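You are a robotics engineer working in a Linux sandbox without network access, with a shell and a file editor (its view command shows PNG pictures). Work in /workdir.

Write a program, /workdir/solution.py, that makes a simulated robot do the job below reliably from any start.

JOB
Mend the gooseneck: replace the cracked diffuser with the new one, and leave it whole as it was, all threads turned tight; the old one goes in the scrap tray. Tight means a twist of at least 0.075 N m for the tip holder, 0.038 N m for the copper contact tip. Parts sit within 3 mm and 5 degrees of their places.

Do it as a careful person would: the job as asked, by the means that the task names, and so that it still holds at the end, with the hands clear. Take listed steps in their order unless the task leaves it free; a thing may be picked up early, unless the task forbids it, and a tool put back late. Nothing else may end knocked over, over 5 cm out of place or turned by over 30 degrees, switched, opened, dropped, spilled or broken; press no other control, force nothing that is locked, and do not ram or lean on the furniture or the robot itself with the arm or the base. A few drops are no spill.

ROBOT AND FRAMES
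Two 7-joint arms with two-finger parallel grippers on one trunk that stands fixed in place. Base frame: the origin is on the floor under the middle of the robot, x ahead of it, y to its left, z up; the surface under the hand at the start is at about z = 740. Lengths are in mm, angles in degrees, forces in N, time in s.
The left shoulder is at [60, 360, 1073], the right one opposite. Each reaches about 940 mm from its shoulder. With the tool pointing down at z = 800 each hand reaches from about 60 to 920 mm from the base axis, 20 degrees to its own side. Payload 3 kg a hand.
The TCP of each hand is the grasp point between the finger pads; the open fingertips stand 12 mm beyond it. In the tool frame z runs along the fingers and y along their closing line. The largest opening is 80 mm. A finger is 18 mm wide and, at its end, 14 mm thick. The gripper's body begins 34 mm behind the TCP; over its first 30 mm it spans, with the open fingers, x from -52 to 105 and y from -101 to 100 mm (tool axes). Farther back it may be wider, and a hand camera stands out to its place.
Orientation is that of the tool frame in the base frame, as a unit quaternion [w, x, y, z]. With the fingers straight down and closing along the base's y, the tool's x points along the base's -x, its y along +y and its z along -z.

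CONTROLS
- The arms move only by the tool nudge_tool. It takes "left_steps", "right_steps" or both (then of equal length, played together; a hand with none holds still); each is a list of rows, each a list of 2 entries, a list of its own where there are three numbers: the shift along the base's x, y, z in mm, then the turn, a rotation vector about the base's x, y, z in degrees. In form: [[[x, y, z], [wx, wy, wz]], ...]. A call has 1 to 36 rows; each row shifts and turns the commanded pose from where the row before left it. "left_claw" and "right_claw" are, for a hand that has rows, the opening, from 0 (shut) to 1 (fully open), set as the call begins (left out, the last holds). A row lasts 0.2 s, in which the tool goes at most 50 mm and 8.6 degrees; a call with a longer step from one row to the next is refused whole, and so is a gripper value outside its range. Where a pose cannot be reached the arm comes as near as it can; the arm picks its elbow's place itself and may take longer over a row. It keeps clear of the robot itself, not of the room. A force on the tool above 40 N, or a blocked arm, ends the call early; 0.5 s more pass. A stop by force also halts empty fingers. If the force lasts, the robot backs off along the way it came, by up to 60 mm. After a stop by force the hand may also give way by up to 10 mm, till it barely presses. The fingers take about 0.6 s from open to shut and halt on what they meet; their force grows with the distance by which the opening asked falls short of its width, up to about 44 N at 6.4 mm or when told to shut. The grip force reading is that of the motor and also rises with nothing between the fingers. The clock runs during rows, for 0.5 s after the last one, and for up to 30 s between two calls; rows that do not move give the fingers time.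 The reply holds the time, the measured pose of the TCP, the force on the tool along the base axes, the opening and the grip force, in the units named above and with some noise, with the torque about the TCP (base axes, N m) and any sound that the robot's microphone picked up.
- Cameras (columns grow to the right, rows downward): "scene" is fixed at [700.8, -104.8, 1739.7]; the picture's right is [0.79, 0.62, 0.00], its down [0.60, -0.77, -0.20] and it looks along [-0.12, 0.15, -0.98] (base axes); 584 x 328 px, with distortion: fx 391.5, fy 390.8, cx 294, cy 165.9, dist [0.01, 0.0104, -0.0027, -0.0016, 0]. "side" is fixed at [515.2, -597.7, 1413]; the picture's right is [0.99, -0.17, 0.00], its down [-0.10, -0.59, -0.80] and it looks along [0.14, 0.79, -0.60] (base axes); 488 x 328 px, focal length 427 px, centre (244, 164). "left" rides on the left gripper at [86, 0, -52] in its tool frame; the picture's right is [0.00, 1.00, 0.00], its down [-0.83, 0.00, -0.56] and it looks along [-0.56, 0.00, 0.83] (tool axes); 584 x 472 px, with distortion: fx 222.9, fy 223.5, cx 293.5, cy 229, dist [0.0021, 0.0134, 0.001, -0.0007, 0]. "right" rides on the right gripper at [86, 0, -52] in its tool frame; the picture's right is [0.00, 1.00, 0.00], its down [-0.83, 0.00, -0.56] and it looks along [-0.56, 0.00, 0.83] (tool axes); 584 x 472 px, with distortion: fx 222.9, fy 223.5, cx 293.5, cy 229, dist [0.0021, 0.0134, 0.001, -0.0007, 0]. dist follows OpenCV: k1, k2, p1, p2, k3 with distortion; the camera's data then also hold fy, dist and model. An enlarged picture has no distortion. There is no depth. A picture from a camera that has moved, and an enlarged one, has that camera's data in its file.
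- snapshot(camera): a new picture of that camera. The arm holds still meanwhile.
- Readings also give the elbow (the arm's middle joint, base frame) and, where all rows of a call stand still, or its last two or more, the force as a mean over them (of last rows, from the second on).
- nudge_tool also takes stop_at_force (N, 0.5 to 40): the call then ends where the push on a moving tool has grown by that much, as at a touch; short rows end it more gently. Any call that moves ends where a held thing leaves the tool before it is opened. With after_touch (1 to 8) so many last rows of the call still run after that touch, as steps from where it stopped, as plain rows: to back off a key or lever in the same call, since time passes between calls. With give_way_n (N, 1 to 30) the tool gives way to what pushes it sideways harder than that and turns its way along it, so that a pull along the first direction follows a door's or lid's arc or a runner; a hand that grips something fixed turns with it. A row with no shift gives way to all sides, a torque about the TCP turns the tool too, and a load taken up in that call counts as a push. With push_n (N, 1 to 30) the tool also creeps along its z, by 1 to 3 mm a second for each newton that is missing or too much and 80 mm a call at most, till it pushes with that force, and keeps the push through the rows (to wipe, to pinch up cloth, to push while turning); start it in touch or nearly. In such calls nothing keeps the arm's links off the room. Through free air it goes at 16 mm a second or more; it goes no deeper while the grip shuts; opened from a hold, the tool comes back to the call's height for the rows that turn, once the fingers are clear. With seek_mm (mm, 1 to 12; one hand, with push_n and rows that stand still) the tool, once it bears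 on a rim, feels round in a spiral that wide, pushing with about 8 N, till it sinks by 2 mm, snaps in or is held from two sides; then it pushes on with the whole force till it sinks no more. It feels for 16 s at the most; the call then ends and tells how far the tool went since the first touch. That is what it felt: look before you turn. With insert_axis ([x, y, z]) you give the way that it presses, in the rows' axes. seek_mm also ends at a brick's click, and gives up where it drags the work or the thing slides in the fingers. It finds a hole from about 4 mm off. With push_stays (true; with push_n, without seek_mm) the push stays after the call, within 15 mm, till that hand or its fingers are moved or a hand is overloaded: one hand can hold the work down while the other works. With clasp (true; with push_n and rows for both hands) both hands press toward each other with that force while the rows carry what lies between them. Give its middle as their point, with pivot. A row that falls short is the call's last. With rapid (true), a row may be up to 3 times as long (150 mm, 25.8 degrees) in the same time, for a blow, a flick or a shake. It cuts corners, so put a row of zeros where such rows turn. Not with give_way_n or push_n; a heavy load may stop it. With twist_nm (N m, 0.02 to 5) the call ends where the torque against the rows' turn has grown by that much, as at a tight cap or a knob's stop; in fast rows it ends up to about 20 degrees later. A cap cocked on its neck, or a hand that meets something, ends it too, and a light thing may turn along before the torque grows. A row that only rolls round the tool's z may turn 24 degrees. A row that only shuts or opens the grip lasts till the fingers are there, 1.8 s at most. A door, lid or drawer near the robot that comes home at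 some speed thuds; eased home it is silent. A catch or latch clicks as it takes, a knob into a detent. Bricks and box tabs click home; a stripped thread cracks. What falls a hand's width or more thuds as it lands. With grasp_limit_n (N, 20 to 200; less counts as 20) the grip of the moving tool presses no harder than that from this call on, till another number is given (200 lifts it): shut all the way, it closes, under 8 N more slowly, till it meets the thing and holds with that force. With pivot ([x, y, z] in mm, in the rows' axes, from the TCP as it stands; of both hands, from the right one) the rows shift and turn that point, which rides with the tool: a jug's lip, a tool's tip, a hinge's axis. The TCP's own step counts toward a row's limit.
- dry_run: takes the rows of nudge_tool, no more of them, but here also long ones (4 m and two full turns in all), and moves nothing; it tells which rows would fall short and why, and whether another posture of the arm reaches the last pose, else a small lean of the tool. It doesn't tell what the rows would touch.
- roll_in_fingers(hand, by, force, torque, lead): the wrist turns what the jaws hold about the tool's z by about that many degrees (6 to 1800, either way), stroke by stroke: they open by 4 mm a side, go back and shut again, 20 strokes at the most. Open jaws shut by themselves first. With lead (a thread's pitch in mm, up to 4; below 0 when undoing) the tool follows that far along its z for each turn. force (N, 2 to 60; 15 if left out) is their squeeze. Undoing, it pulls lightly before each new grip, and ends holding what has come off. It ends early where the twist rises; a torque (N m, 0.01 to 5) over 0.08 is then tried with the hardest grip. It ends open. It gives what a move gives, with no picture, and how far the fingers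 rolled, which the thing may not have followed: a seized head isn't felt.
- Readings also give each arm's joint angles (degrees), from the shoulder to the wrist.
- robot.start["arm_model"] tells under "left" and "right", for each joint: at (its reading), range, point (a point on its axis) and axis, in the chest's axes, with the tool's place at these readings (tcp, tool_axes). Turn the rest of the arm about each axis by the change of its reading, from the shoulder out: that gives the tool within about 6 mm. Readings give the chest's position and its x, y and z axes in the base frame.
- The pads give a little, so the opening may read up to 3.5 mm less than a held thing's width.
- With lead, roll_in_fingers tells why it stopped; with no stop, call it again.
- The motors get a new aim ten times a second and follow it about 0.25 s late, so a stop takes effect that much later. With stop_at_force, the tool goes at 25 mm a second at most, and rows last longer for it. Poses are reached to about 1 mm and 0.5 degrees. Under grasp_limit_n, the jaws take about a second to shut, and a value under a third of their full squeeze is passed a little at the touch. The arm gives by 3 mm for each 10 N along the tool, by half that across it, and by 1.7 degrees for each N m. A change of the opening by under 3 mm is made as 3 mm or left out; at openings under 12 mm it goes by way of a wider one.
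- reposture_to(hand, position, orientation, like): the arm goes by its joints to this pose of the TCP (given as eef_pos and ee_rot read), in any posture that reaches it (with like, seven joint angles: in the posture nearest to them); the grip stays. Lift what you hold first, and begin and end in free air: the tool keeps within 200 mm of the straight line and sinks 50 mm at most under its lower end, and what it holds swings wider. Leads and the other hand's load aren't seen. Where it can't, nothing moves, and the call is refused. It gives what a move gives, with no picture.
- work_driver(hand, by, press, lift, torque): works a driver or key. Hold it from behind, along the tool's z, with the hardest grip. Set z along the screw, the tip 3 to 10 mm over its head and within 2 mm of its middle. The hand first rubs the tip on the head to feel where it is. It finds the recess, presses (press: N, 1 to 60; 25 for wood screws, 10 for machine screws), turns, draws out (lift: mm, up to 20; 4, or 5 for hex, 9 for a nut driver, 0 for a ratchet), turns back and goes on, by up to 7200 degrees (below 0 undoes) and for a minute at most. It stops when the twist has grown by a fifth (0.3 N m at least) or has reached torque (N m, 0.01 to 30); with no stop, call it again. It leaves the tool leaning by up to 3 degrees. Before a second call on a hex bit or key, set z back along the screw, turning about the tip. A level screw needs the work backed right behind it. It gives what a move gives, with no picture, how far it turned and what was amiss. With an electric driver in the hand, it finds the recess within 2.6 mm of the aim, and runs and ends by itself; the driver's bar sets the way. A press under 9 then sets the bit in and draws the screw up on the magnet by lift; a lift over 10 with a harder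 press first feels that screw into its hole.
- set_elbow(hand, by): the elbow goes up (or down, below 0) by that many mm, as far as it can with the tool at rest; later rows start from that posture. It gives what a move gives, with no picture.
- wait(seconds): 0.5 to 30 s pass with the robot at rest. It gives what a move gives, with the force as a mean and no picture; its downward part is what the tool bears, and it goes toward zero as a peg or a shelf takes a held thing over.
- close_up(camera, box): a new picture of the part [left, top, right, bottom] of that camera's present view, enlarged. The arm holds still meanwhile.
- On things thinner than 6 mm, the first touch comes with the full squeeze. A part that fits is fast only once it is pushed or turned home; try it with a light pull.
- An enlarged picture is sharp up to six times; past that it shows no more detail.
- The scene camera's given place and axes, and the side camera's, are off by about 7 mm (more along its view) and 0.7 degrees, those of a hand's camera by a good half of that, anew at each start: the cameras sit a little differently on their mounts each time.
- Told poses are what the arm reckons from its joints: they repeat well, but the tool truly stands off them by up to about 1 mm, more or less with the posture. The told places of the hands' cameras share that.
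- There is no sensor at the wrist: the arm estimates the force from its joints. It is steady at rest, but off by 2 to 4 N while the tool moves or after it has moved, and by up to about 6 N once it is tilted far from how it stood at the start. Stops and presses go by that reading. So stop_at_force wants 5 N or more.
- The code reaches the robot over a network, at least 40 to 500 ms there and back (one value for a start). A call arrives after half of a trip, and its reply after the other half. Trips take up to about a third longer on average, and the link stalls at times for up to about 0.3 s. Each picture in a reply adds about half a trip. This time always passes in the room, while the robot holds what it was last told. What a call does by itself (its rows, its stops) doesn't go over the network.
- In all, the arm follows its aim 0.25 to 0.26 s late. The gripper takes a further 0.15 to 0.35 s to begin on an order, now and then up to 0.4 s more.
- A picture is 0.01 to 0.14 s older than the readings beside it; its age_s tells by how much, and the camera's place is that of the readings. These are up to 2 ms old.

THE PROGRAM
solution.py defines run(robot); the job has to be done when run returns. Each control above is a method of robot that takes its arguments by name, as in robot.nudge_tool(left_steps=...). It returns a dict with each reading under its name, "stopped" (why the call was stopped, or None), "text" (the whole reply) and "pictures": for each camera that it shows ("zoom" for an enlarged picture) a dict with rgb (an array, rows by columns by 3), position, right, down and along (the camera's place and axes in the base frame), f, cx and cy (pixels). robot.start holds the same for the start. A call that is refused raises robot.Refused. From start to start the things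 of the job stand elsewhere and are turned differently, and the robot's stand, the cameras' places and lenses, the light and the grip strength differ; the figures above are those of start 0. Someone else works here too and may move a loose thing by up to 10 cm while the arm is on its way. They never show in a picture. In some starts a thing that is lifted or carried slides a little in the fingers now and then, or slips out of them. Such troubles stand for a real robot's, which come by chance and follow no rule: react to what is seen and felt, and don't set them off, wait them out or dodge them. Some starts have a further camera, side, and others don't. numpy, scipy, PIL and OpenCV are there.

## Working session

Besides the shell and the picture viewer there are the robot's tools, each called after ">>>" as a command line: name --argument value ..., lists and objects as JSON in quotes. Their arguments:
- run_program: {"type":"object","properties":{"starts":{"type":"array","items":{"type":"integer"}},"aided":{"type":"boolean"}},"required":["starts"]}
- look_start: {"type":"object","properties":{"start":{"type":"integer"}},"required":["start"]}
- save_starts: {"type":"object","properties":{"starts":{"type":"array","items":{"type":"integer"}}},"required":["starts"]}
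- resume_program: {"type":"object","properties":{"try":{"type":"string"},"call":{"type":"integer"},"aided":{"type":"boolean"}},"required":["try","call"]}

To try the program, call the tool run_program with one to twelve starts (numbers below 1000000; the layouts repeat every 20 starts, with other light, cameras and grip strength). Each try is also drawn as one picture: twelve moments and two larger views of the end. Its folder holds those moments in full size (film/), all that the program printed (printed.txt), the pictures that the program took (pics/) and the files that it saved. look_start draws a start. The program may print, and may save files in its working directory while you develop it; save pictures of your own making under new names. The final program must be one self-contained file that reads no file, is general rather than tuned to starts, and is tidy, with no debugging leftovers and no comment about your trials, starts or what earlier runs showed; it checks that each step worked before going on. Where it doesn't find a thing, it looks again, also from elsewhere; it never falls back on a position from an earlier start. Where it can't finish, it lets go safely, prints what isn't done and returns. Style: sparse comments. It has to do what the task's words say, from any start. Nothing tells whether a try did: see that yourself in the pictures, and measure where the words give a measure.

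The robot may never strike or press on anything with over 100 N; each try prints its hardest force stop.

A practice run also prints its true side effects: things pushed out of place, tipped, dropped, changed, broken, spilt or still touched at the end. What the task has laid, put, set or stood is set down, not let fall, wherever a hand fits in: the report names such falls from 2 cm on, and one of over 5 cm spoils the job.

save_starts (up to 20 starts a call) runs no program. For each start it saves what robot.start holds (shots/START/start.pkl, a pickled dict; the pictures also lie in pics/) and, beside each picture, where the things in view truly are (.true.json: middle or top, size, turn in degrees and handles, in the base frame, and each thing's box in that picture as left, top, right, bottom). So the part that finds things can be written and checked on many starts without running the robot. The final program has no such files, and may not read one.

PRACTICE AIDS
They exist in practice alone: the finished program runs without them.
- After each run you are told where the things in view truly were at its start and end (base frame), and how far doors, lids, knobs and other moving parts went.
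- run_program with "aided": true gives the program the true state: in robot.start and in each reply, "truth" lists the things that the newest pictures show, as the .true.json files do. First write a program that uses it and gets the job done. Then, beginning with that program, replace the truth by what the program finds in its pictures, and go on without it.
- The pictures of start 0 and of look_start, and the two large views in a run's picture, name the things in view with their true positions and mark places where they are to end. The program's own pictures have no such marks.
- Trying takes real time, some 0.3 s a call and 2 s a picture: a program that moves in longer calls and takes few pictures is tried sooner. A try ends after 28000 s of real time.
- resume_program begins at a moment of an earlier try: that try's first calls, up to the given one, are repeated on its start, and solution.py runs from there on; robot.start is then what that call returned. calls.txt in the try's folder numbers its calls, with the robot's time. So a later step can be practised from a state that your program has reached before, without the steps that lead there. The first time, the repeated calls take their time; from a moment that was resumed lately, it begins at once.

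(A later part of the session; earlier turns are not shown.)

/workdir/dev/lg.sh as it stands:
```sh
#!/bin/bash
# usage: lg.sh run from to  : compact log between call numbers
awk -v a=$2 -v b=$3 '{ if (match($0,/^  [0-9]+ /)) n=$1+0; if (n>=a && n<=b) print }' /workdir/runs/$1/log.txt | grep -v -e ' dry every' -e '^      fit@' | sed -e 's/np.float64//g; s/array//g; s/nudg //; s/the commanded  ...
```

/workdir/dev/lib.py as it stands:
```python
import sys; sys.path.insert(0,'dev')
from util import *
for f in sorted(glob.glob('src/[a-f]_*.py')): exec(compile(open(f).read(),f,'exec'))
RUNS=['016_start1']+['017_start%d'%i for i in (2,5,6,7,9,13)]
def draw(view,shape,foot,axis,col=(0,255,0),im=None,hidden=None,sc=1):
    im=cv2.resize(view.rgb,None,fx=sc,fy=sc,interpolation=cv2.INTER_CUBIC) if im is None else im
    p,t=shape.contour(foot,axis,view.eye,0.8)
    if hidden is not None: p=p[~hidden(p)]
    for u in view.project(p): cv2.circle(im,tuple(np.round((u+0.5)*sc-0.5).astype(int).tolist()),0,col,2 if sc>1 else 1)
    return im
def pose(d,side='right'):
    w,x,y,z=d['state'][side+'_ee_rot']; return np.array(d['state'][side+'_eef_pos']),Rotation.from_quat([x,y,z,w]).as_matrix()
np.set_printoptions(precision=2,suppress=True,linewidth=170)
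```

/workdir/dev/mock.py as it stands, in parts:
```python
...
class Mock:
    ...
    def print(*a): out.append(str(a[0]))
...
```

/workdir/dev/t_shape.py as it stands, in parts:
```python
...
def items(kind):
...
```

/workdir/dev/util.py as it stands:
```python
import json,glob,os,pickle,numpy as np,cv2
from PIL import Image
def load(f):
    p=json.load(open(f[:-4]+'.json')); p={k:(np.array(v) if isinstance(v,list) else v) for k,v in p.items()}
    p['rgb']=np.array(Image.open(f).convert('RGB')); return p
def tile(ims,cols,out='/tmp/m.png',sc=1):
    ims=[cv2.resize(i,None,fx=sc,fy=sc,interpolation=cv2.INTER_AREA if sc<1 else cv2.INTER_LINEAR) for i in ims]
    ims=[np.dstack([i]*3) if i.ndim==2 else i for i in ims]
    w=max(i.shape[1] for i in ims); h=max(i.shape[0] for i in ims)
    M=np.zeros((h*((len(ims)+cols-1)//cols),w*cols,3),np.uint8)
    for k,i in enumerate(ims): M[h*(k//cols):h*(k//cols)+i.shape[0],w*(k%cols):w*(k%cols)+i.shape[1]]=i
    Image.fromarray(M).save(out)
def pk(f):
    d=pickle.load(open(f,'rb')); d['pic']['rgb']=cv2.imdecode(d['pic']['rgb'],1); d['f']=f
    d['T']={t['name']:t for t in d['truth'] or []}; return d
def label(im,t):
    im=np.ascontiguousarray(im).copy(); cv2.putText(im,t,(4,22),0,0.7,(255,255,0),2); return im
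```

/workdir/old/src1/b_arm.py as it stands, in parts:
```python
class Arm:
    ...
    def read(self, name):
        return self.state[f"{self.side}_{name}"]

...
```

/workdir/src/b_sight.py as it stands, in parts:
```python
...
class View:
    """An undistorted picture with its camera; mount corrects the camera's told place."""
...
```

View /workdir/start0/pics/000_scene.png

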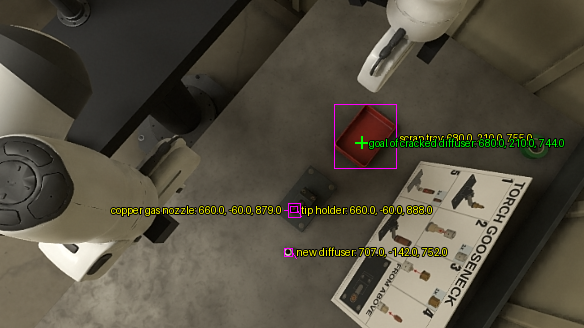

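View /workdir/runs/022_start39/film.png

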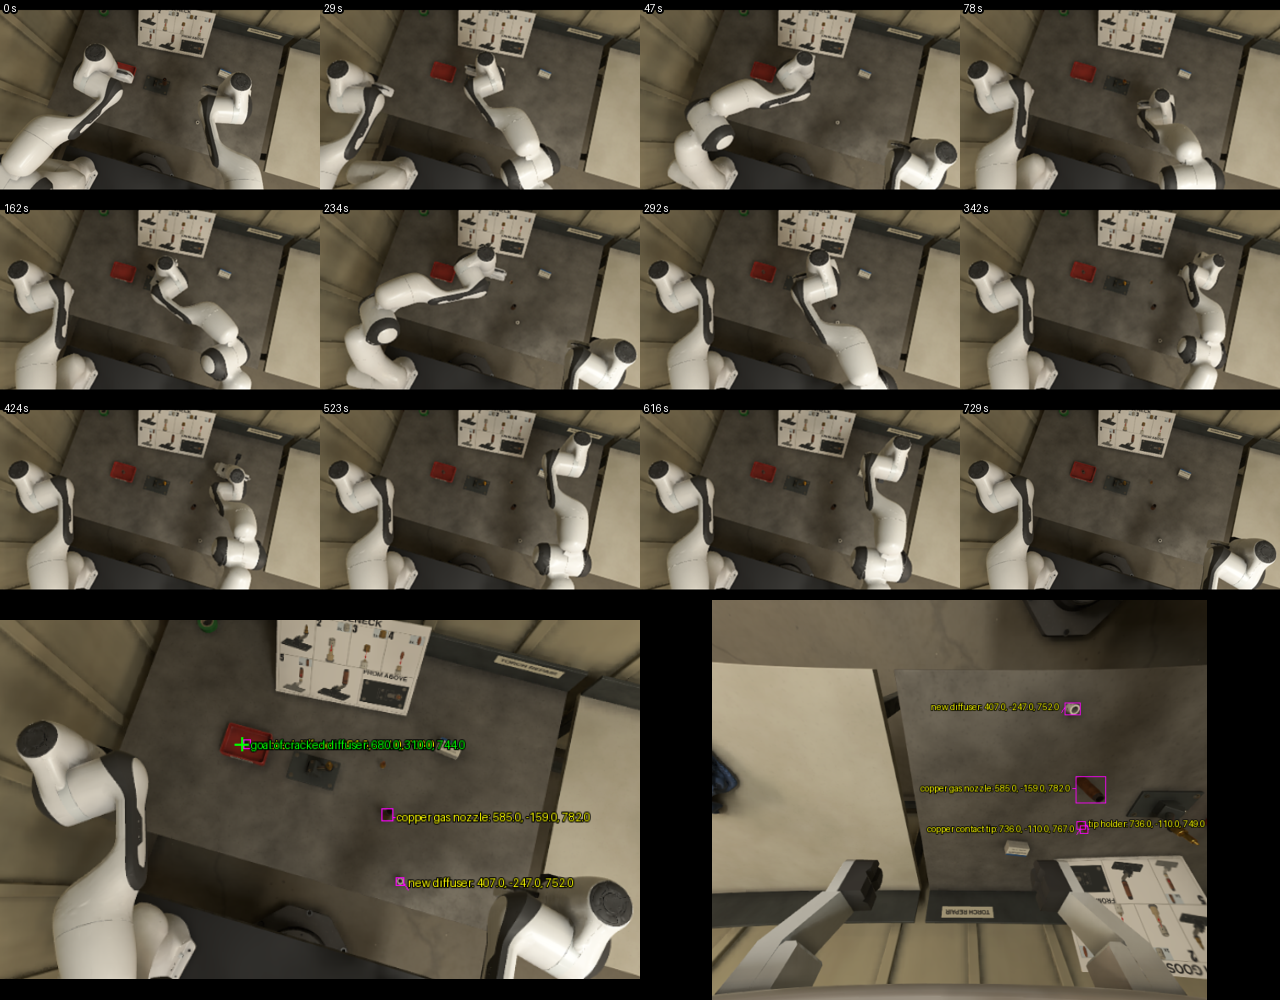

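```bash
cd /workdir && grep -n 'STEP\|!!!' runs/022_start39/log.txt | head -30; n=$(grep -B3 -m1 'slipped out' runs/022_start39/log.txt | grep -o '^  [0-9]*' | tail -1); dev/lg.sh 022_start39 $((n-6)) $((n+50))
```

```text
1:=== STEP 0 <lambda>
31:=== STEP 17 <lambda>
48:=== STEP 32 <lambda>
63:=== STEP 45 ['take off the nozzle']
88:=== STEP 65 ['unscrew the tip holder']
116:=== STEP 88 ['put the cracked diffuser in the scrap tray']
149:=== STEP 115 ['fit the new diffuser']
246:!!! the new diffuser slipped out of the fingers
352:!!! the right arm was stopped or fell short
355:!!! the right arm was stopped or fell short
358:!!! the right arm was stopped or fell short
361:!!! the right arm was stopped or fell short
364:!!! the right arm was stopped or fell short
505:!!! the new diffuser is not to be had straight in the fingers
560:!!! the right arm was stopped or fell short
562:!!! the right arm was stopped or fell short
679:!!! the right arm was stopped or fell short
680:=== STEP 519 withdraw
682:=== STEP 520 withdraw
683:!!! Not done: fit the new diffuser; screw the tip holder tight; tighten the contact tip; push the nozzle home; see that the cracked diffuser is still in the tray.
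 169 t306 r force=8.0 [504.7, -206.7, 764.1] y30.0 p0.1 F[0.7, 0.1, 1.7] w43.0 g0 
 170 t307 r [504.5, -206.8, 764.2] y30.0 p0.1 F[0.6, 0.1, 1.8] w43.0 g0 
 171 t308 r force=8.0 [504.1, -207.0, 755.5] y30.0 p0.0 F[-2.2, 0.0, 0.1] w43.0 g0 
 172 t310 r _claw=0.0 [504.2, -207.0, 755.5] y30.0 p0.1 F[-2.1, 0.0, 0.0] w17.5 g42 
 173 t311 r [504.1, -207.5, 775.2] y30.0 p0.0 F[-0.2, -0.8, -0.7] w17.5 g42 
 174 t313 r [503.5, -207.2, 941.4] y30.0 p0.2 F[-0.5, 0.7, -1.5] w0.0 g32 row 6 : the held thing left the tool; 
 175 t314 wait r conds=0.5 [503.6, -207.1, 941.5] y30.0 p0.1 F[-0.5, 0.6, -1.3] w0.0 g32 
!!! the new diffuser slipped out of the fingers
 176 t315 r [503.9, -207.3, 1004.8] y30.0 p0.1 F[-1.5, -0.8, -1.4] w0.0 g31 
 177 t318 wait r conds=2.0 [503.7, -207.3, 1004.6] y30.0 p0.1 F[-0.7, -0.8, -0.6] w0.0 g31 
 178 t319 r _claw=1.0 [484.7, -213.8, 1099.8] y19.0 p0.0 F[-1.3, -0.5, -1.7] w79.9 g0 
 REC new diffuser False 0.58  foot_h 17.2 TRUE [407.0, -247.0, 752.0] tilt 0
 REC new diffuser True 0.71  foot_h 7.7 TRUE [407.0, -247.0, 752.0] tilt 0
 182 t323 r _claw=1.0 [835.4, -318.0, 1003.4] y3.3 p-0.1 F[-1.4, -0.1, -0.4] w79.9 g0 
 REC new diffuser True 0.69  foot_h 8.8 TRUE [407.0, -247.0, 752.0] tilt 0
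 184 t324 r _claw=1.0 [835.0, -315.5, 1005.6] y2.7 p0.2 F[-0.5, 0.7, 0.4] w79.9 g0 
 REC new diffuser True 0.65  foot_h 9.4 TRUE [407.0, -247.0, 752.0] tilt 0
 WAY right new diffuser (([ 854.55, -314.7 , 754.66]), -6.31, 16, (47.5))
 187 t326 r _claw=0.59 [854.1, -313.5, 1004.7] y-5.8 p15.8 F[-1.5, 0.3, -1.5] w48.0 g0 
 188 t328 r [854.9, -315.7, 786.4] y-6.3 p15.9 F[-2.8, 0.4, -0.5] w48.0 g0 
 REC new diffuser False 0.36 tint 0 foot_h 11.1 TRUE [407.0, -247.0, 752.0] tilt 0
 190 t331 wait r conds=2.0 [854.8, -315.7, 786.2] y-6.3 p15.9 F[-2.5, 0.0, -0.2] w48.0 g0 
 191 t333 r [855.1, -315.9, 1004.7] y-6.8 p16.0 F[-0.8, -1.4, -1.3] w48.0 g0 
 192 t334 r _claw=1.0 [814.6, -316.7, 1099.7] y3.6 p0.3 F[-0.4, -0.2, 0.0] w79.9 g0 
 REC new diffuser True 0.64  foot_h 8.2 TRUE [407.0, -247.0, 752.0] tilt 0
 195 t336 r _claw=1.0 [805.8, -312.4, 1005.0] y3.6 p-0.2 F[-0.6, -1.5, -2.1] w79.9 g0 
 REC new diffuser True 0.63  foot_h 8.6 TRUE [407.0, -247.0, 752.0] tilt 0
 WAY right new diffuser (([ 849.65, -308.5 , 754.47]), 82.99, 16, (42.76))
 198 t340 r _claw=0.53 [849.1, -308.0, 1004.9] y83.0 p16.0 F[-1.2, 1.0, -1.6] w43.0 g0 
 199 t342 r [850.4, -308.8, 787.0] y82.9 p16.0 F[-1.0, 1.1, -0.1] w43.0 g0 
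 REC new diffuser False 0.21 tint 0 foot_h 9.3 TRUE [407.0, -247.0, 752.0] tilt 0
 201 t345 wait r conds=2.0 [850.3, -309.0, 787.0] y83.0 p16.0 F[-1.7, 0.5, -0.4] w43.0 g0 
 202 t347 r [850.0, -308.4, 1003.6] y83.0 p16.0 F[-3.1, -0.2, -2.6] w43.0 g0 
 203 t350 r _claw=1.0 [814.1, -317.7, 1100.3] y3.4 p0.2 F[0.2, 0.5, -0.6] w79.9 g0 
 REC new diffuser True 0.63  foot_h 9.5 TRUE [407.0, -247.0, 752.0] tilt 0
 206 t352 r _claw=1.0 [806.0, -312.7, 1004.3] y3.6 p0.0 F[-0.8, -0.4, 1.2] w79.9 g0 
 REC new diffuser True 0.62  foot_h 8.5 TRUE [407.0, -247.0, 752.0] tilt 0
 WAY right new diffuser (([ 849.44, -308.32, 755.29]), 83.14, 32, (42.76))
 209 t356 r _claw=0.53 [848.9, -308.1, 1004.6] y83.0 p31.8 F[-1.6, 2.7, -0.7] w43.0 g0 
 210 t358 r [849.1, -307.5, 786.4] y83.1 p32.0 F[-2.3, 2.2, -2.3] w43.0 g0 
 REC new diffuser False 0.13 tint 0 foot_h 8.6 TRUE [407.0, -247.0, 752.0] tilt 0
 212 t361 wait r conds=2.0 [849.1, -307.7, 786.6] y83.1 p32.0 F[-2.1, 1.5, -2.5] w43.0 g0 
 213 t363 r [848.8, -308.0, 1004.1] y83.2 p31.8 F[-2.6, 0.9, -2.7] w43.0 g0 
 214 t366 r _claw=1.0 [814.7, -317.3, 1100.0] y3.1 p0.2 F[-1.1, 1.7, -0.9] w79.9 g0 
 REC new diffuser True 0.64  foot_h 8.0 TRUE [407.0, -247.0, 752.0] tilt 0
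 217 t368 r _claw=1.0 [805.4, -312.0, 1005.5] y3.7 p0.0 F[-1.5, -0.6, 0.6] w79.9 g0 
 REC new diffuser True 0.63  foot_h 8.8 TRUE [407.0, -247.0, 752.0] tilt 0
 WAY right new diffuser (([ 848.82, -314.46, 754.62]), 63.03, 16, (49.66))
 220 t372 r _claw=0.62 [849.0, -314.3, 1004.3] y63.2 p16.1 F[-1.5, 0.2, -0.5] w49.9 g0 
 221 t374 r [848.5, -314.1, 785.7] y63.1 p16.0 F[-0.1, -0.9, -0.2] w49.9 g0 
 REC new diffuser False 0.14 tint 0 foot_h 9.8 TRUE [407.0, -247.0, 752.0] tilt 0
 223 t376 wait r conds=2.0 [848.8, -314.0, 786.2] y63.1 p16.0 F[0.3, -0.4, -1.6] w49.9 g0 
 224 t378 r [849.0, -314.4, 1005.4] y63.1 p16.0 F[-1.8, 0.1, -2.7] w49.9 g0 
 225 t381 r _claw=1.0 [814.2, -316.5, 1100.4] y3.1 p-0.1 F[-0.1, 0.0, 0.6] w79.9 g0 
 REC new diffuser True 0.64  foot_h 8.0 TRUE [407.0, -247.0, 752.0] tilt 0
```

```bash
cd /workdir && cat > dev/recstat.py <<'E'
import re,glob,sys,numpy as np
L={'NOZZLE':84,'HOLDER':41,'DIFFUSER':23.5}
num=lambda s:np.array([float(x) for x in re.findall(r'-?\d+\.?\d*',s)])
rows=[]
for f in sorted(sum([glob.glob(f'runs/{p}_*/log.txt') for p in sys.argv[1:]],[])):
    z=0
    for l in open(f):
        m=re.match(r'  (\d+) t\d+ .*?\[([^\]]*)\]',l)
        if m: z=num(m[2])[2]
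        m=re.match(r'\s+fit@(\d+) (\w+) \[([^\]]*)\] \[([^\]]*)\] ([\d.]+)',l)
        if m: fit=m
        m=re.match(r'\s+REC (.*?) (True|False) ([\d.]+) tint (.*?) foot_h (\S+)\s+TRUE \[([^\]]*)\]',l)
        if m:
            foot,ax=num(fit[3]),num(fit[4]); c=foot+ax*(9 if fit[2]=='HOLDER' else L[fit[2]]/2); e=np.linalg.norm(c-num(m[6]))
            rows.append((m[1],e<16,float(m[3]),z,m[2],f[5:-8],fit[1],m[4],round(e,1),float(m[5])))
for name in sorted({r[0] for r in rows}):
    for ok in (True,False):
        rr=[r for r in rows if r[0]==name and r[1]==ok]
        print(name,'true' if ok else 'false',len(rr),np.histogram([r[2] for r in rr],[0,.4,.5,.6,.65,.7,.75,.8,.85,.9,1.01])[0])
print('low true'); 
for r in sorted([r for r in rows if r[1] and r[2]<0.83],key=lambda r:r[2])[:40]: print(r)
print('high false')
for r in sorted([r for r in rows if not r[1] and r[2]>0.6],key=lambda r:-r[2])[:14]: print(r)
E
python dev/recstat.py 019 020 022
```

```text
cracked diffuser true 44 [ 0  0  0  0  0  0  0  0 20 24]
cracked diffuser false 0 [0 0 0 0 0 0 0 0 0 0]
new diffuser true 88 [ 1  0  0  0  0  0  0  3 13 71]
new diffuser false 132 [38 11 21 35 13  3  0  2  0  9]
nozzle true 80 [ 0  0  0  0  0  0  0  2 22 56]
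nozzle false 1 [1 0 0 0 0 0 0 0 0 0]
tip holder true 82 [ 0  0  0  0  0  0  0  4 23 55]
tip holder false 43 [ 0  0 29  2  2  7  3  0  0  0]
low true
('new diffuser', np.True_, 0.0, np.float64(1005.4), 'False', '020_start2', '244', '0', np.float64(11.2), 9.4)
('new diffuser', np.True_, 0.81, np.float64(791.3), 'True', '020_start2', '253', '[ 0.74 -0.   -0.02]', np.float64(1.1), -0.7)
('nozzle', np.True_, 0.81, np.float64(1005.5), 'True', '022_start37', '253', '[-0.88  0.16  0.01]', np.float64(1.7), 1.1)
('new diffuser', np.True_, 0.82, np.float64(791.3), 'True', '020_start2', '282', '[ 0.78 -0.   -0.02]', np.float64(1.3), -0.7)
high false
('new diffuser', np.False_, 0.94, np.float64(1098.8), 'False', '022_start39', '131', '[-0.18  0.37  0.15]', np.float64(549.2), 3.5)
('new diffuser', np.False_, 0.94, np.float64(1100.4), 'False', '022_start39', '145', '[-0.32  0.41  0.16]', np.float64(547.4), 3.9)
('new diffuser', np.False_, 0.94, np.float64(1100.4), 'False', '022_start39', '146', '[-0.29  0.41  0.16]', np.float64(547.2), 4.2)
('new diffuser', np.False_, 0.94, np.float64(1100.4), 'False', '022_start39', '147', '[-0.25  0.41  0.17]', np.float64(547.4), 4.0)
('new diffuser', np.False_, 0.94, np.float64(1099.2), 'False', '022_start39', '155', '[-0.32  0.37  0.15]', np.float64(549.0), 4.0)
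('new diffuser', np.False_, 0.94, np.float64(1099.2), 'False', '022_start39', '158', '[-0.19  0.37  0.15]', np.float64(548.9), 4.0)
('new diffuser', np.False_, 0.94, np.float64(1099.2), 'False', '022_start39', '160', '[-0.23  0.37  0.15]', np.float64(548.7), 4.0)
('new diffuser', np.False_, 0.93, np.float64(1098.8), 'False', '022_start39', '132', '[-0.2   0.37  0.14]', np.float64(549.3), 3.5)
('new diffuser', np.False_, 0.93, np.float64(1098.8), 'False', '022_start39', '134', '[-0.17  0.37  0.15]', np.float64(549.2), 3.7)
('new diffuser', np.False_, 0.81, np.float64(1098.8), 'False', '022_start39', '130', '[0.11 0.35 0.34]', np.float64(488.1), 6.4)
('new diffuser', np.False_, 0.8, np.float64(1099.2), 'False', '022_start39', '153', '[0.03 0.32 0.3 ]', np.float64(496.1), 7.4)
('tip holder', np.False_, 0.76, np.float64(1100.6), 'True', '022_start23', '186', '[-0.26  0.4   1.22]', np.float64(327.4), 8.7)
('tip holder', np.False_, 0.76, np.float64(1099.8), 'True', '022_start23', '226', '[-0.26  0.41  1.22]', np.float64(327.3), 8.9)
('tip holder', np.False_, 0.75, np.float64(1099.9), 'True', '022_start23', '196', '[-0.24  0.4   1.22]', np.float64(327.6), 8.8)
```

```bash
cd /workdir && dev/lg.sh 022_start39 115 168 150; cat dev/v1.py
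```

```text
 116 t266 l [419.8, 480.5, 1129.1] y-0.1 p0.1 F[-0.8, 1.7, -0.3] w79.7 g0 
 117 t270 r _claw=1.0 [672.8, 28.5, 1004.7] y32.6 p-0.2 F[-1.7, -1.8, 0.7] w79.9 g0 
 REC new diffuser False 0.62  foot_h 9.9 TRUE [505.0, -207.0, 752.0] tilt 0
 119 t273 wait r conds=2.0 [672.7, 28.1, 1004.9] y32.5 p-0.1 F[-1.9, -1.8, 0.8] w79.9 g0 
 120 t275 r _claw=1.0 [660.0, 39.0, 1005.1] y-0.3 p-0.1 F[0.0, -0.1, -0.9] w79.9 g0 
 REC new diffuser False 0.37 tint 0 foot_h 118.9 TRUE [505.0, -207.0, 752.0] tilt 0
 122 t277 r _claw=1.0 [672.2, 28.0, 1098.8] y32.4 p0.0 F[-1.1, 0.6, -1.1] w79.9 g0 
 REC new diffuser False 0.55  foot_h 17.0 TRUE [505.0, -207.0, 752.0] tilt 0
 REC new diffuser False 0.42  foot_h 9.8 TRUE [505.0, -207.0, 752.0] tilt 0
 REC new diffuser False 0.58  foot_h 9.6 TRUE [505.0, -207.0, 752.0] tilt 0
 REC new diffuser False 0.51  foot_h 14.3 TRUE [505.0, -207.0, 752.0] tilt 0
 REC new diffuser False 0.43  foot_h 10.8 TRUE [505.0, -207.0, 752.0] tilt 0
 REC new diffuser False 0.30 tint 0 foot_h 9.8 TRUE [505.0, -207.0, 752.0] tilt 0
 REC new diffuser False 0.81  foot_h 6.4 TRUE [505.0, -207.0, 752.0] tilt 0
 REC new diffuser False 0.94  foot_h 3.5 TRUE [505.0, -207.0, 752.0] tilt 0
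 REC new diffuser False 0.93  foot_h 3.5 TRUE [505.0, -207.0, 752.0] tilt 0
 REC new diffuser False 0.52  foot_h 12.9 TRUE [505.0, -207.0, 752.0] tilt 0
 REC new diffuser False 0.93  foot_h 3.7 TRUE [505.0, -207.0, 752.0] tilt 0
 135 t284 r _claw=1.0 [702.0, 24.1, 1100.4] y132.6 p0.1 F[-0.5, 0.9, -0.1] w79.9 g0 
 REC new diffuser False 0.54  foot_h 17.4 TRUE [505.0, -207.0, 752.0] tilt 0
 REC new diffuser False 0.49  foot_h 9.3 TRUE [505.0, -207.0, 752.0] tilt 0
 REC new diffuser False 0.57  foot_h 16.2 TRUE [505.0, -207.0, 752.0] tilt 0
 REC new diffuser False 0.20 tint 0 foot_h 9.7 TRUE [505.0, -207.0, 752.0] tilt 0
 REC new diffuser False 0.45  foot_h 9.1 TRUE [505.0, -207.0, 752.0] tilt 0
 REC new diffuser False 0.05 tint 0 foot_h 9.3 TRUE [505.0, -207.0, 752.0] tilt 0
 REC new diffuser False 0.51  foot_h 8.7 TRUE [505.0, -207.0, 752.0] tilt 0
 REC new diffuser False 0.08 tint 0 foot_h 9.9 TRUE [505.0, -207.0, 752.0] tilt 0
 REC new diffuser False 0.94  foot_h 3.9 TRUE [505.0, -207.0, 752.0] tilt 0
 REC new diffuser False 0.94  foot_h 4.2 TRUE [505.0, -207.0, 752.0] tilt 0
 REC new diffuser False 0.94  foot_h 4.0 TRUE [505.0, -207.0, 752.0] tilt 0
 148 t292 r _claw=1.0 [622.1, -20.0, 1099.2] y31.0 p-0.1 F[-1.0, -0.4, -0.7] w79.9 g0 
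 REC new diffuser False 0.57  foot_h 25.8 TRUE [505.0, -207.0, 752.0] tilt 0
 REC new diffuser False 0.44  foot_h 9.9 TRUE [505.0, -207.0, 752.0] tilt 0
 REC new diffuser False 0.45  foot_h 10.2 TRUE [505.0, -207.0, 752.0] tilt 0
 REC new diffuser False 0.80  foot_h 7.4 TRUE [505.0, -207.0, 752.0] tilt 0
 REC new diffuser False 0.06 tint 0 foot_h 9.4 TRUE [505.0, -207.0, 752.0] tilt 0
 REC new diffuser False 0.94  foot_h 4.0 TRUE [505.0, -207.0, 752.0] tilt 0
 REC new diffuser False 0.29 tint 0 foot_h 9.5 TRUE [505.0, -207.0, 752.0] tilt 0
 REC new diffuser False 0.06 tint 0 foot_h 9.3 TRUE [505.0, -207.0, 752.0] tilt 0
 REC new diffuser False 0.94  foot_h 4.0 TRUE [505.0, -207.0, 752.0] tilt 0
 REC new diffuser False 0.55  foot_h 13.9 TRUE [505.0, -207.0, 752.0] tilt 0
 REC new diffuser False 0.94  foot_h 4.0 TRUE [505.0, -207.0, 752.0] tilt 0
 161 t298 r _claw=1.0 [425.3, -24.5, 1099.3] y42.7 p0.3 F[-0.5, -2.8, -0.1] w79.9 g0 
 REC new diffuser True 0.88  foot_h -1.0 TRUE [505.0, -207.0, 752.0] tilt 0
 164 t300 r _claw=1.0 [486.5, -211.6, 1005.7] y18.8 p-0.3 F[-1.6, 1.1, -1.0] w79.9 g0 
 REC new diffuser True 0.93  foot_h -0.2 TRUE [505.0, -207.0, 752.0] tilt 0
 WAY right new diffuser (([ 506.73, -207.34, 755.51]), 30, 0, 42.8)
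 166 t302 r _claw=0.53 [507.4, -207.6, 1005.0] y30.1 p0.0 F[-0.4, -0.2, 0.5] w43.0 g0 
 167 t304 r [506.7, -207.8, 790.5] y30.0 p0.0 F[-1.1, 0.7, 0.3] w43.0 g0 
 REC new diffuser True 0.94  foot_h 0.2 TRUE [505.0, -207.0, 752.0] tilt 0
 ENDS False cos 0.71 bore 0.96 chamfer 0.30 TRUE [505.0, -207.0, 752.0] tilt 0
import sys; sys.path.insert(0,'dev')
from util import *
runs=['016_start1']+['017_start%d'%i for i in (2,5,6,7,9,13)]
pat=sys.argv[1]; cols=int(sys.argv[2]); sc=float(sys.argv[3])
ims=[]
for r in (sys.argv[4:] or runs):
    for f in sorted(glob.glob(f'runs/{r}/d/{pat}.pk')):
        d=pk(f); ims.append(label(d['pic']['rgb'],r[-7:]+' '+os.path.basename(f)[:-3]))
tile(ims,cols,sc=sc); print(len(ims))
```

```bash
cd /workdir && cat > dev/show.py <<'E'
exec(open('dev/lib.py').read())
ims=[]
for a in sys.argv[3:]:
    r,ns=a.split(':')
    for n in ns.split(','):
        for f in glob.glob(f'runs/{r}/d/{int(n):03d}_*.pk'):
            d=pk(f); v=View(d['pic']); im=np.clip(v.rgb.astype(float)*min(2.5,110/np.median(v.rgb)),0,255).astype(np.uint8); t=''
            for sh,(foot,axis,share),eye,axes in d['fits']:
                v.eye,v.axes=eye,axes; im=draw(v,globals()[sh],foot,axis,im=im); t+=f' {sh[:3]} {share:.2f}'
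            ims.append(label(im,f'{r[-2:]}:{n}'+t))
tile(ims,int(sys.argv[1]),sc=float(sys.argv[2]))
E
dev/lg.sh 022_start39 0 17 140 | grep -n REC; python dev/show.py 3 0.7 022_start39:130,153,181,118,123 022_start23:186
```

```text
4: REC new diffuser False 0.57  foot_h 17.9 TRUE [505.0, -207.0, 752.0] tilt 0
5: REC new diffuser False 0.50  foot_h 9.7 TRUE [505.0, -207.0, 752.0] tilt 0
6: REC new diffuser False 0.57  foot_h 17.8 TRUE [505.0, -207.0, 752.0] tilt 0
7: REC new diffuser False 0.58  foot_h 8.9 TRUE [505.0, -207.0, 752.0] tilt 0
8: REC new diffuser False 0.09 tint 0 foot_h 9.4 TRUE [505.0, -207.0, 752.0] tilt 0
9: REC new diffuser False 0.03 tint 0 foot_h 9.4 TRUE [505.0, -207.0, 752.0] tilt 0
10: REC new diffuser False 0.22 tint 0 foot_h 9.8 TRUE [505.0, -207.0, 752.0] tilt 0
11: REC new diffuser False 0.07 tint 0 foot_h 8.9 TRUE [505.0, -207.0, 752.0] tilt 0
12: REC new diffuser False 0.43  foot_h 12.2 TRUE [505.0, -207.0, 752.0] tilt 0
13: REC new diffuser False 0.35 tint 0 foot_h 13.9 TRUE [505.0, -207.0, 752.0] tilt 0
14: REC new diffuser False 0.38 tint 0 foot_h 13.3 TRUE [505.0, -207.0, 752.0] tilt 0
15: REC new diffuser True 0.64  foot_h 25.7 TRUE [505.0, -207.0, 752.0] tilt 0
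```

View /tmp/m.png

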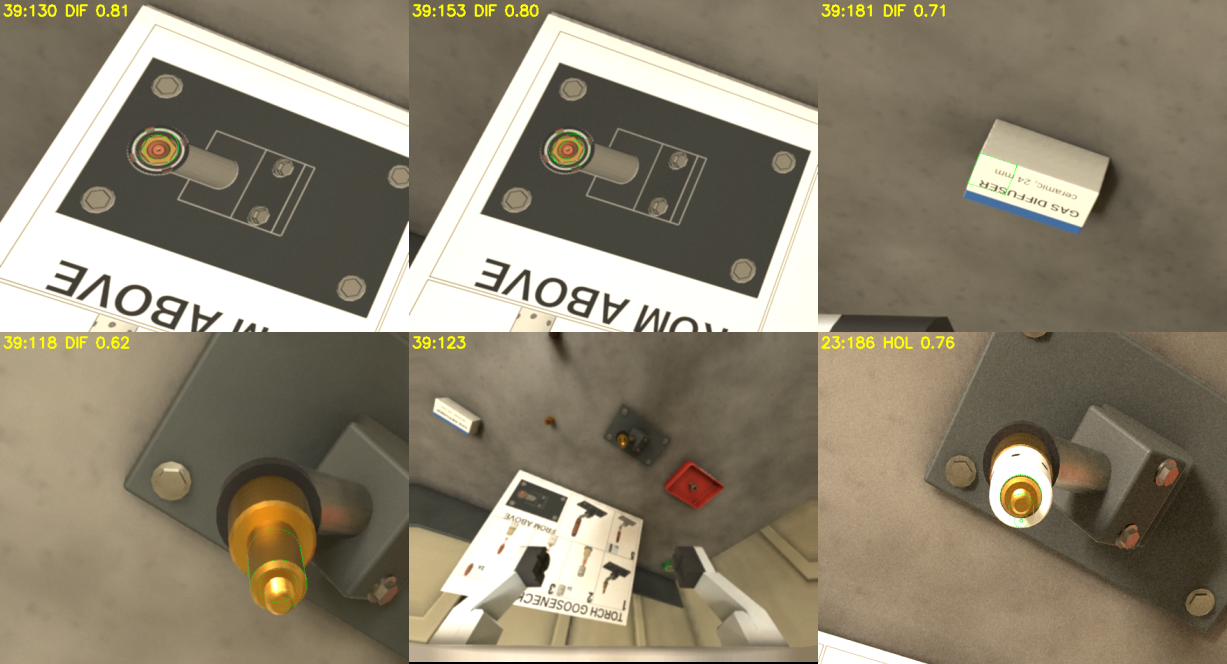

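```bash
cd /workdir && grep -B2 'stopped or fell' runs/022_start39/log.txt | grep -v -e '^--' -e '!!!' | sed 's/  */ /g' | cut -c1-330 | sed -n '1,4p;11,18p'; echo; grep -B3 'stopped or fell' runs/022_start38/log.txt | sed 's/  */ /g' | cut -c1-330; python - <<'E'
import sys; sys.path.insert(0,'dev')
from util import *
ims=[]
for f in sorted(glob.glob('runs/00[2-6]_start0/pics/*zoom*.png'))[:24]:
    ims.append(label(np.array(Image.open(f).convert('RGB')),f[5:8]+os.path.basename(f)[:3]))
tile(ims,6,sc=0.4); print(len(ims))
E
```

```text
 256 t426 nudg r [856.4, -314.7, 1004.6] y174.3 p-24.7 F[-1.1, 0.3, -1.4] w48.0 g0 
 257 t429 nudg r _claw=1.0 [834.3, -316.5, 1054.6] y84.4 p-12.0 F[0.9, -1.0, -0.3] w79.9 g0 right hand out of reach, approached as far as the arm can: row 13 (row 13: the arm is stretched; short by 2.0 mm and 3.0 degrees)
 258 t432 wait r conds=2.0 [834.2, -316.3, 1054.3] y84.5 p-12.0 F[0.8, -0.4, -0.2] w79.9 g0 
 259 t433 nudg r _claw=1.0 [831.9, -316.1, 1055.6] y81.9 p-11.5 F[-0.4, -1.7, 0.0] w79.9 g0 right hand out of reach, approached as far as the arm can: row 2 (row 2: the arm is stretched; short by 3.0 mm and 5.0 degrees)
 419 t626 nudg r [848.0, -315.4, 1004.3] y173.2 p-39.9 F[0.0, -0.5, -2.2] w48.0 g0 
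 420 t630 nudg r _claw=1.0 [832.4, -315.6, 1003.8] y76.9 p-17.3 F[-1.2, -0.1, 0.6] w79.9 g0 right hand out of reach, approached as far as the arm can: row 14 (row 14: the arm is stretched; short by 1.0 mm and 4.0 degrees)
 421 t631 nudg r _claw=1.0 [829.1, -316.0, 1004.0] y74.1 p-16.6 F[-1.3, -0.3, 0.6] w79.9 g0 right hand out of reach, approached as far as the arm can: row 2 (row 2: the arm is stretched; short by 2.0 mm and 5.0 degrees)
 518 t722 nudg r [843.7, -313.7, 1004.3] y173.3 p-24.8 F[-1.5, 0.6, -1.3] w48.0 g0 
 519 t726 nudg r _claw=1.0 [823.1, -315.9, 1062.0] y68.8 p-9.3 F[-0.2, -1.0, -1.4] w79.9 g0 right hand out of reach, approached as far as the arm can: row 15 (row 15: the arm is stretched; short by 3.0 mm and 4.0 degrees)

 WAY right nozzle (array([ 558.55, -335.66, 803.89]), 0, np.float64(1.0), 39.1)
 67 t92 nudg r [558.5, -334.6, 1005.7] y-0.0 p0.7 F[0.4, -0.4, -1.2] w21.1 g43 
 68 t94 nudg r [557.7, -335.4, 830.2] y-0.0 p0.9 F[-0.1, 0.5, 0.9] w21.1 g42 stopped in row 7 (right hand): the force on the tool passed its limit at 40 N (the readings are from after the stop); the commanded pose is now the measured one
!!! the right arm was stopped or fell short
--
 WAY right nozzle (array([ 630.68, -285.44, 792.26]), 10, np.float64(50.0), 42.9)
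 233 t544 nudg r [630.2, -285.9, 1006.4] y10.2 p49.9 F[-2.3, 0.1, 0.5] w24.9 g43 
 234 t546 nudg r [631.4, -285.0, 937.4] y10.1 p49.3 F[-1.3, 0.8, -1.0] w24.8 g43 right hand out of reach, approached as far as the arm can: row 3 (row 3: joint 6 at its end (1 is at the shoulder); short by 10.0 mm and 1.0 degrees)
!!! the right arm was stopped or fell short
24
```

View /tmp/m.png

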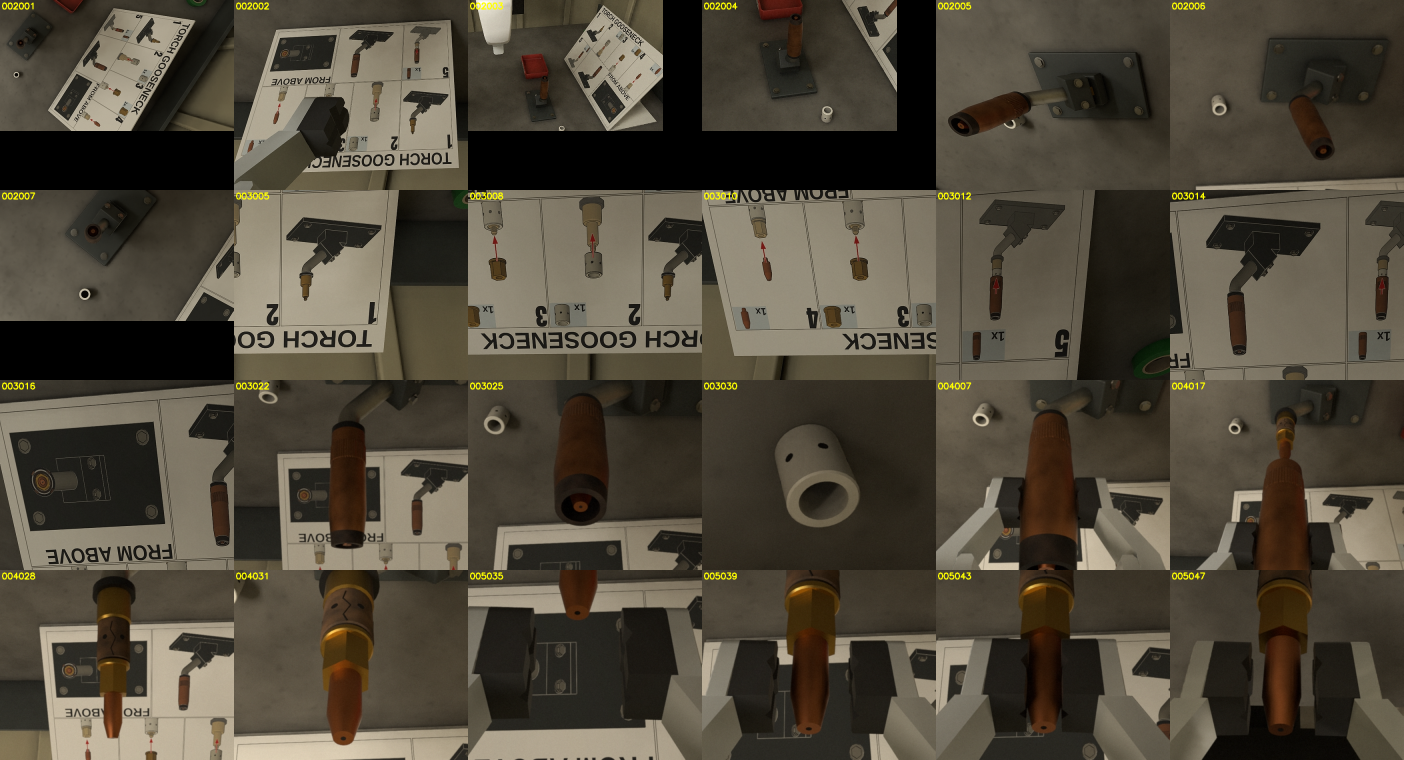

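```bash
cd /workdir && dev/lg.sh 022_start38 50 84 175; for r in runs/022_*; do grep -B2 -H 'slipped out' $r/log.txt | grep -v wait | grep nudg | sed 's/  */ /g; s/runs.022_//; s/.log.txt//' | cut -c1-120; done
```

```text
 52 t76 r [559.4, -259.9, 1005.8] y10.0 p0.1 F[0.0, 1.1, -0.5] w20.9 g43 
 53 t78 r [563.8, -258.1, 832.5] y10.0 p1.0 F[-2.7, 0.7, 31.9] w20.9 g43 
 54 t79 r force=6.0 [565.3, -257.3, 832.2] y10.1 p1.3 F[-0.6, -0.6, 3.7] w21.0 g42 row 2 : TOUCH; 
 55 t81 r [563.8, -258.3, 1004.4] y10.0 p1.1 F[-1.2, 0.6, -1.5] w21.0 g43 
 56 t82 r [511.2, -208.9, 1006.6] y20.3 p0.0 F[-0.9, -0.2, -1.4] w21.0 g43 
 HELD nozzle False [-0.8 0. 58.09] lean 0.4 foot-post [-148.21 -148.94 208.01] TRUE [514.0, -205.0, 958.0] tilt 8
 WAY right nozzle (([ 509.11, -209.95, 798.68]), 20, (0.0), 39.0)
 59 t84 r [508.9, -209.9, 1005.1] y19.7 p0.0 F[0.4, 0.0, -0.8] w21.0 g43 
 60 t86 r [512.7, -206.6, 830.7] y20.1 p0.9 F[-0.9, 2.7, 30.9] w21.1 g43 
 61 t87 r force=6.0 [513.7, -205.1, 830.4] y20.2 p1.1 F[-1.6, -0.1, 3.2] w21.1 g43 row 2 : TOUCH; 
 62 t89 r [513.7, -205.7, 1005.4] y20.2 p1.1 F[-1.5, -0.3, -1.1] w21.1 g43 
 63 t91 r [560.7, -335.3, 1004.5] y0.0 p0.2 F[-0.5, 0.7, 0.1] w21.1 g43 
 HELD nozzle True [-0.06 2.77 62.87] lean 1.6 foot-post [ -99.13 -272.96 201.14] TRUE [561.0, -334.0, 957.0] tilt 3
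 WAY right nozzle (([ 558.55, -335.66, 803.89]), 0, (1.0), 39.1)
 67 t92 r [558.5, -334.6, 1005.7] y-0.0 p0.7 F[0.4, -0.4, -1.2] w21.1 g43 
 68 t94 r [557.7, -335.4, 830.2] y-0.0 p0.9 F[-0.1, 0.5, 0.9] w21.1 g42 row 7 : the force on the tool passed its limit at 40 N (the readings are from after the stop); 
!!! the right arm was stopped or fell short
 69 t96 r [557.9, -336.1, 1005.7] y-0.0 p0.8 F[-0.7, -0.8, -1.0] w21.1 g43 
 70 t97 r [560.0, -334.3, 1005.1] y0.0 p-0.2 F[-1.2, -0.6, -0.3] w21.1 g43 
 HELD nozzle True [-1.14 2.83 71.24] lean 0.1 foot-post [ -99.29 -271.9 193.36] TRUE [560.0, -333.0, 958.0] tilt 3
 WAY right nozzle (([ 558.63, -335.18, 812.27]), -20, (0.0), 39.1)
 73 t99 r [558.3, -335.0, 1005.5] y-20.0 p0.1 F[-0.1, 0.1, -0.2] w21.1 g43 
 74 t101 r [559.0, -334.9, 830.6] y-20.0 p0.1 F[0.0, 0.1, -1.0] w21.1 g44 
 75 t102 r force=6.0 [559.8, -334.8, 830.3] y-20.0 p0.1 F[-0.4, -0.1, -0.2] w21.1 g43 row 2 : TOUCH; 
 76 t104 r [559.2, -335.6, 1005.4] y-20.0 p0.0 F[0.9, -0.4, -1.6] w21.1 g43 
 77 t105 r [610.0, -408.3, 1005.5] y-9.9 p0.2 F[-0.3, -1.1, -1.6] w21.1 g43 
 HELD nozzle True [ 4.69 3.53 82.93] lean 6.2 foot-post [ -53.84 -344.64 182.05] TRUE [610.0, -407.0, 958.0] tilt 2
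 WAY right nozzle (([ 605.77, -410.44, 824.06]), -10, (6.0), 39.1)
 81 t107 r [606.6, -410.9, 1004.8] y-9.8 p5.7 F[-1.5, -0.2, -1.3] w21.1 g43 
 82 t109 r [605.5, -411.3, 842.5] y-10.4 p6.4 F[-2.0, -0.9, 0.0] w21.1 g43 
 83 t111 r force=6.0 [606.4, -410.9, 830.6] y-10.4 p6.4 F[-0.8, -0.1, 0.4] w21.1 g43 row 7 : TOUCH; 
 84 t113 r _claw=0.49 [605.2, -410.6, 830.4] y-10.4 p6.4 F[-0.5, 0.2, 0.3] w39.1 g0 
start23- 44 t75 nudg r [710.4, -10.8, 961.1] y-0.1 p0.2 F[1.3, -0.3, -2.3] w0.0 g35 stopped in row 6 (right hand): the h
start23- 65 t106 nudg r [533.8, -135.3, 847.5] y30.1 p0.9 F[0.6, -0.3, 0.7] w0.0 g32 heard: thud | stopped in row 6 (rig
start23- 82 t256 nudg r [710.9, -10.7, 1005.6] y-120.5 p0.3 F[-0.8, -0.1, 0.5] w0.0 g3 heard: thud | stopped in row 2 (r
start30- 136 t315 nudg r [510.8, -234.0, 960.2] y19.8 p-0.5 F[0.2, 0.5, -0.9] w0.0 g33 heard: thud | stopped in row 6 (r
start37- 221 t549 nudg r [599.7, -107.3, 1006.0] y12.0 p-0.0 F[0.1, -0.9, -2.1] w0.0 g31 heard: thud | stopped in row 4 
start38- 211 t515 nudg r [612.6, -409.3, 933.9] y-0.0 p-0.2 F[-0.3, 0.8, 0.8] w0.0 g29 stopped in row 5 (right hand): th
start39- 174 t313 nudg r [503.5, -207.2, 941.4] y30.0 p0.2 F[-0.5, 0.7, -1.5] w0.0 g32 stopped in row 6 (right hand): th
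```

```bash
cd /workdir && dev/lg.sh 022_start38 40 52 175; grep -h HELD runs/02[02]_*/log.txt | sed 's/  */ /g' | awk '{print}' | python -c "
import sys,re,collections
import numpy as np
D=collections.defaultdict(list)
for l in sys.stdin:
    m=re.match(r' HELD (.*?) (True|False) \[([^\]]*)\] lean (\S+)',l); D[m[1],m[2]].append([float(x) for x in m[3].split()]+[float(m[4])])
for k,v in D.items():
    v=np.array(v); print(k,len(v),'z',np.sort(v[:,2]).round().astype(int).tolist()[::max(1,len(v)//25)], 'max',v[:,2].max(), 'lean',v[:,3].min(),v[:,3].max())
"; python dev/show.py 3 0.7 022_start38:51,58,65,72,79,208
```

```text
 40 t62 r [660.6, -59.1, 904.0] y0.1 p-0.2 F[0.0, -0.4, 0.8] w49.6 g0 
 41 t63 r [659.3, -60.2, 903.8] y0.1 p-0.2 F[-0.8, 0.0, 1.1] w49.6 g0 
 42 t64 r [660.8, -59.2, 904.2] y0.1 p-0.2 F[-0.8, 0.1, 1.1] w49.6 g0 
 43 t64 r [659.7, -60.0, 903.8] y0.1 p-0.2 F[-1.0, 0.4, 0.9] w49.6 g0 
 44 t66 r force=8.0 [659.3, -60.0, 895.5] y0.1 p-0.3 F[-0.9, 0.2, -0.2] w49.6 g0 
 45 t67 r _claw=0.0 [659.3, -60.0, 895.6] y0.1 p-0.2 F[-1.0, 0.1, -0.2] w25.5 g44 
 46 t69 r [659.6, -59.9, 915.2] y0.1 p-0.2 F[-0.3, 1.0, -2.2] w25.5 g43 heard: pop
 47 t71 r [659.4, -60.1, 987.6] y0.1 p-0.2 F[-0.3, 0.1, -1.3] w21.4 g43 
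 48 t72 r [659.2, -59.4, 1005.6] y0.1 p-0.3 F[-1.2, 0.8, -1.2] w21.4 g43 
 49 t74 r [560.7, -259.9, 1005.3] y10.0 p0.0 F[1.0, 0.3, -1.6] w20.9 g42 
 HELD nozzle False [-0.8 0. 58.09] lean 0.4 foot-post [ -98.67 -199.96 206.71] TRUE [567.0, -254.0, 956.0] tilt 14
 WAY right nozzle (([ 559.06, -259.77, 798.68]), 10, (0.0), 38.9)
 52 t76 r [559.4, -259.9, 1005.8] y10.0 p0.1 F[0.0, 1.1, -0.5] w20.9 g43 
('nozzle', 'True') 55 z [28, 37, 58, 58, 58, 58, 58, 58, 58, 59, 59, 59, 59, 59, 59, 59, 59, 59, 59, 59, 59, 59, 59, 59, 60, 60, 67, 83] max 82.93 lean -60.0 50.2
('tip holder', 'True') 49 z [15, 15, 15, 15, 15, 15, 15, 15, 15, 15, 16, 16, 16, 16, 16, 16, 16, 16, 16, 16, 16, 16, 16, 16, 16, 16, 16, 16, 16, 16, 16, 16, 16, 17, 17, 17, 17, 17, 17, 17, 17, 17, 17, 17, 17, 18, 19, 19, 19] max 19.13 lean -65.6 1.1
('cracked diffuser', 'True') 16 z [15, 16, 16, 16, 16, 16, 16, 16, 16, 16, 16, 16, 16, 16, 17, 17] max 16.76 lean -0.5 0.8
('new diffuser', 'True') 46 z [4, 4, 14, 15, 15, 15, 15, 15, 15, 15, 15, 15, 15, 16, 16, 16, 16, 16, 16, 16, 16, 16, 16, 16, 16, 16, 16, 16, 16, 16, 16, 16, 16, 16, 16, 16, 16, 16, 16, 16, 16, 16, 17, 18, 25, 25] max 24.85 lean -14.7 41.9
('new diffuser', 'False') 3 z [4, 4, 4] max 3.55 lean 41.4 41.4
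('tip holder', 'False') 6 z [16, 16, 16, 16, 16, 16] max 15.65 lean 0.7 0.7
('nozzle', 'False') 2 z [58, 58] max 58.09 lean 0.4 0.4
```

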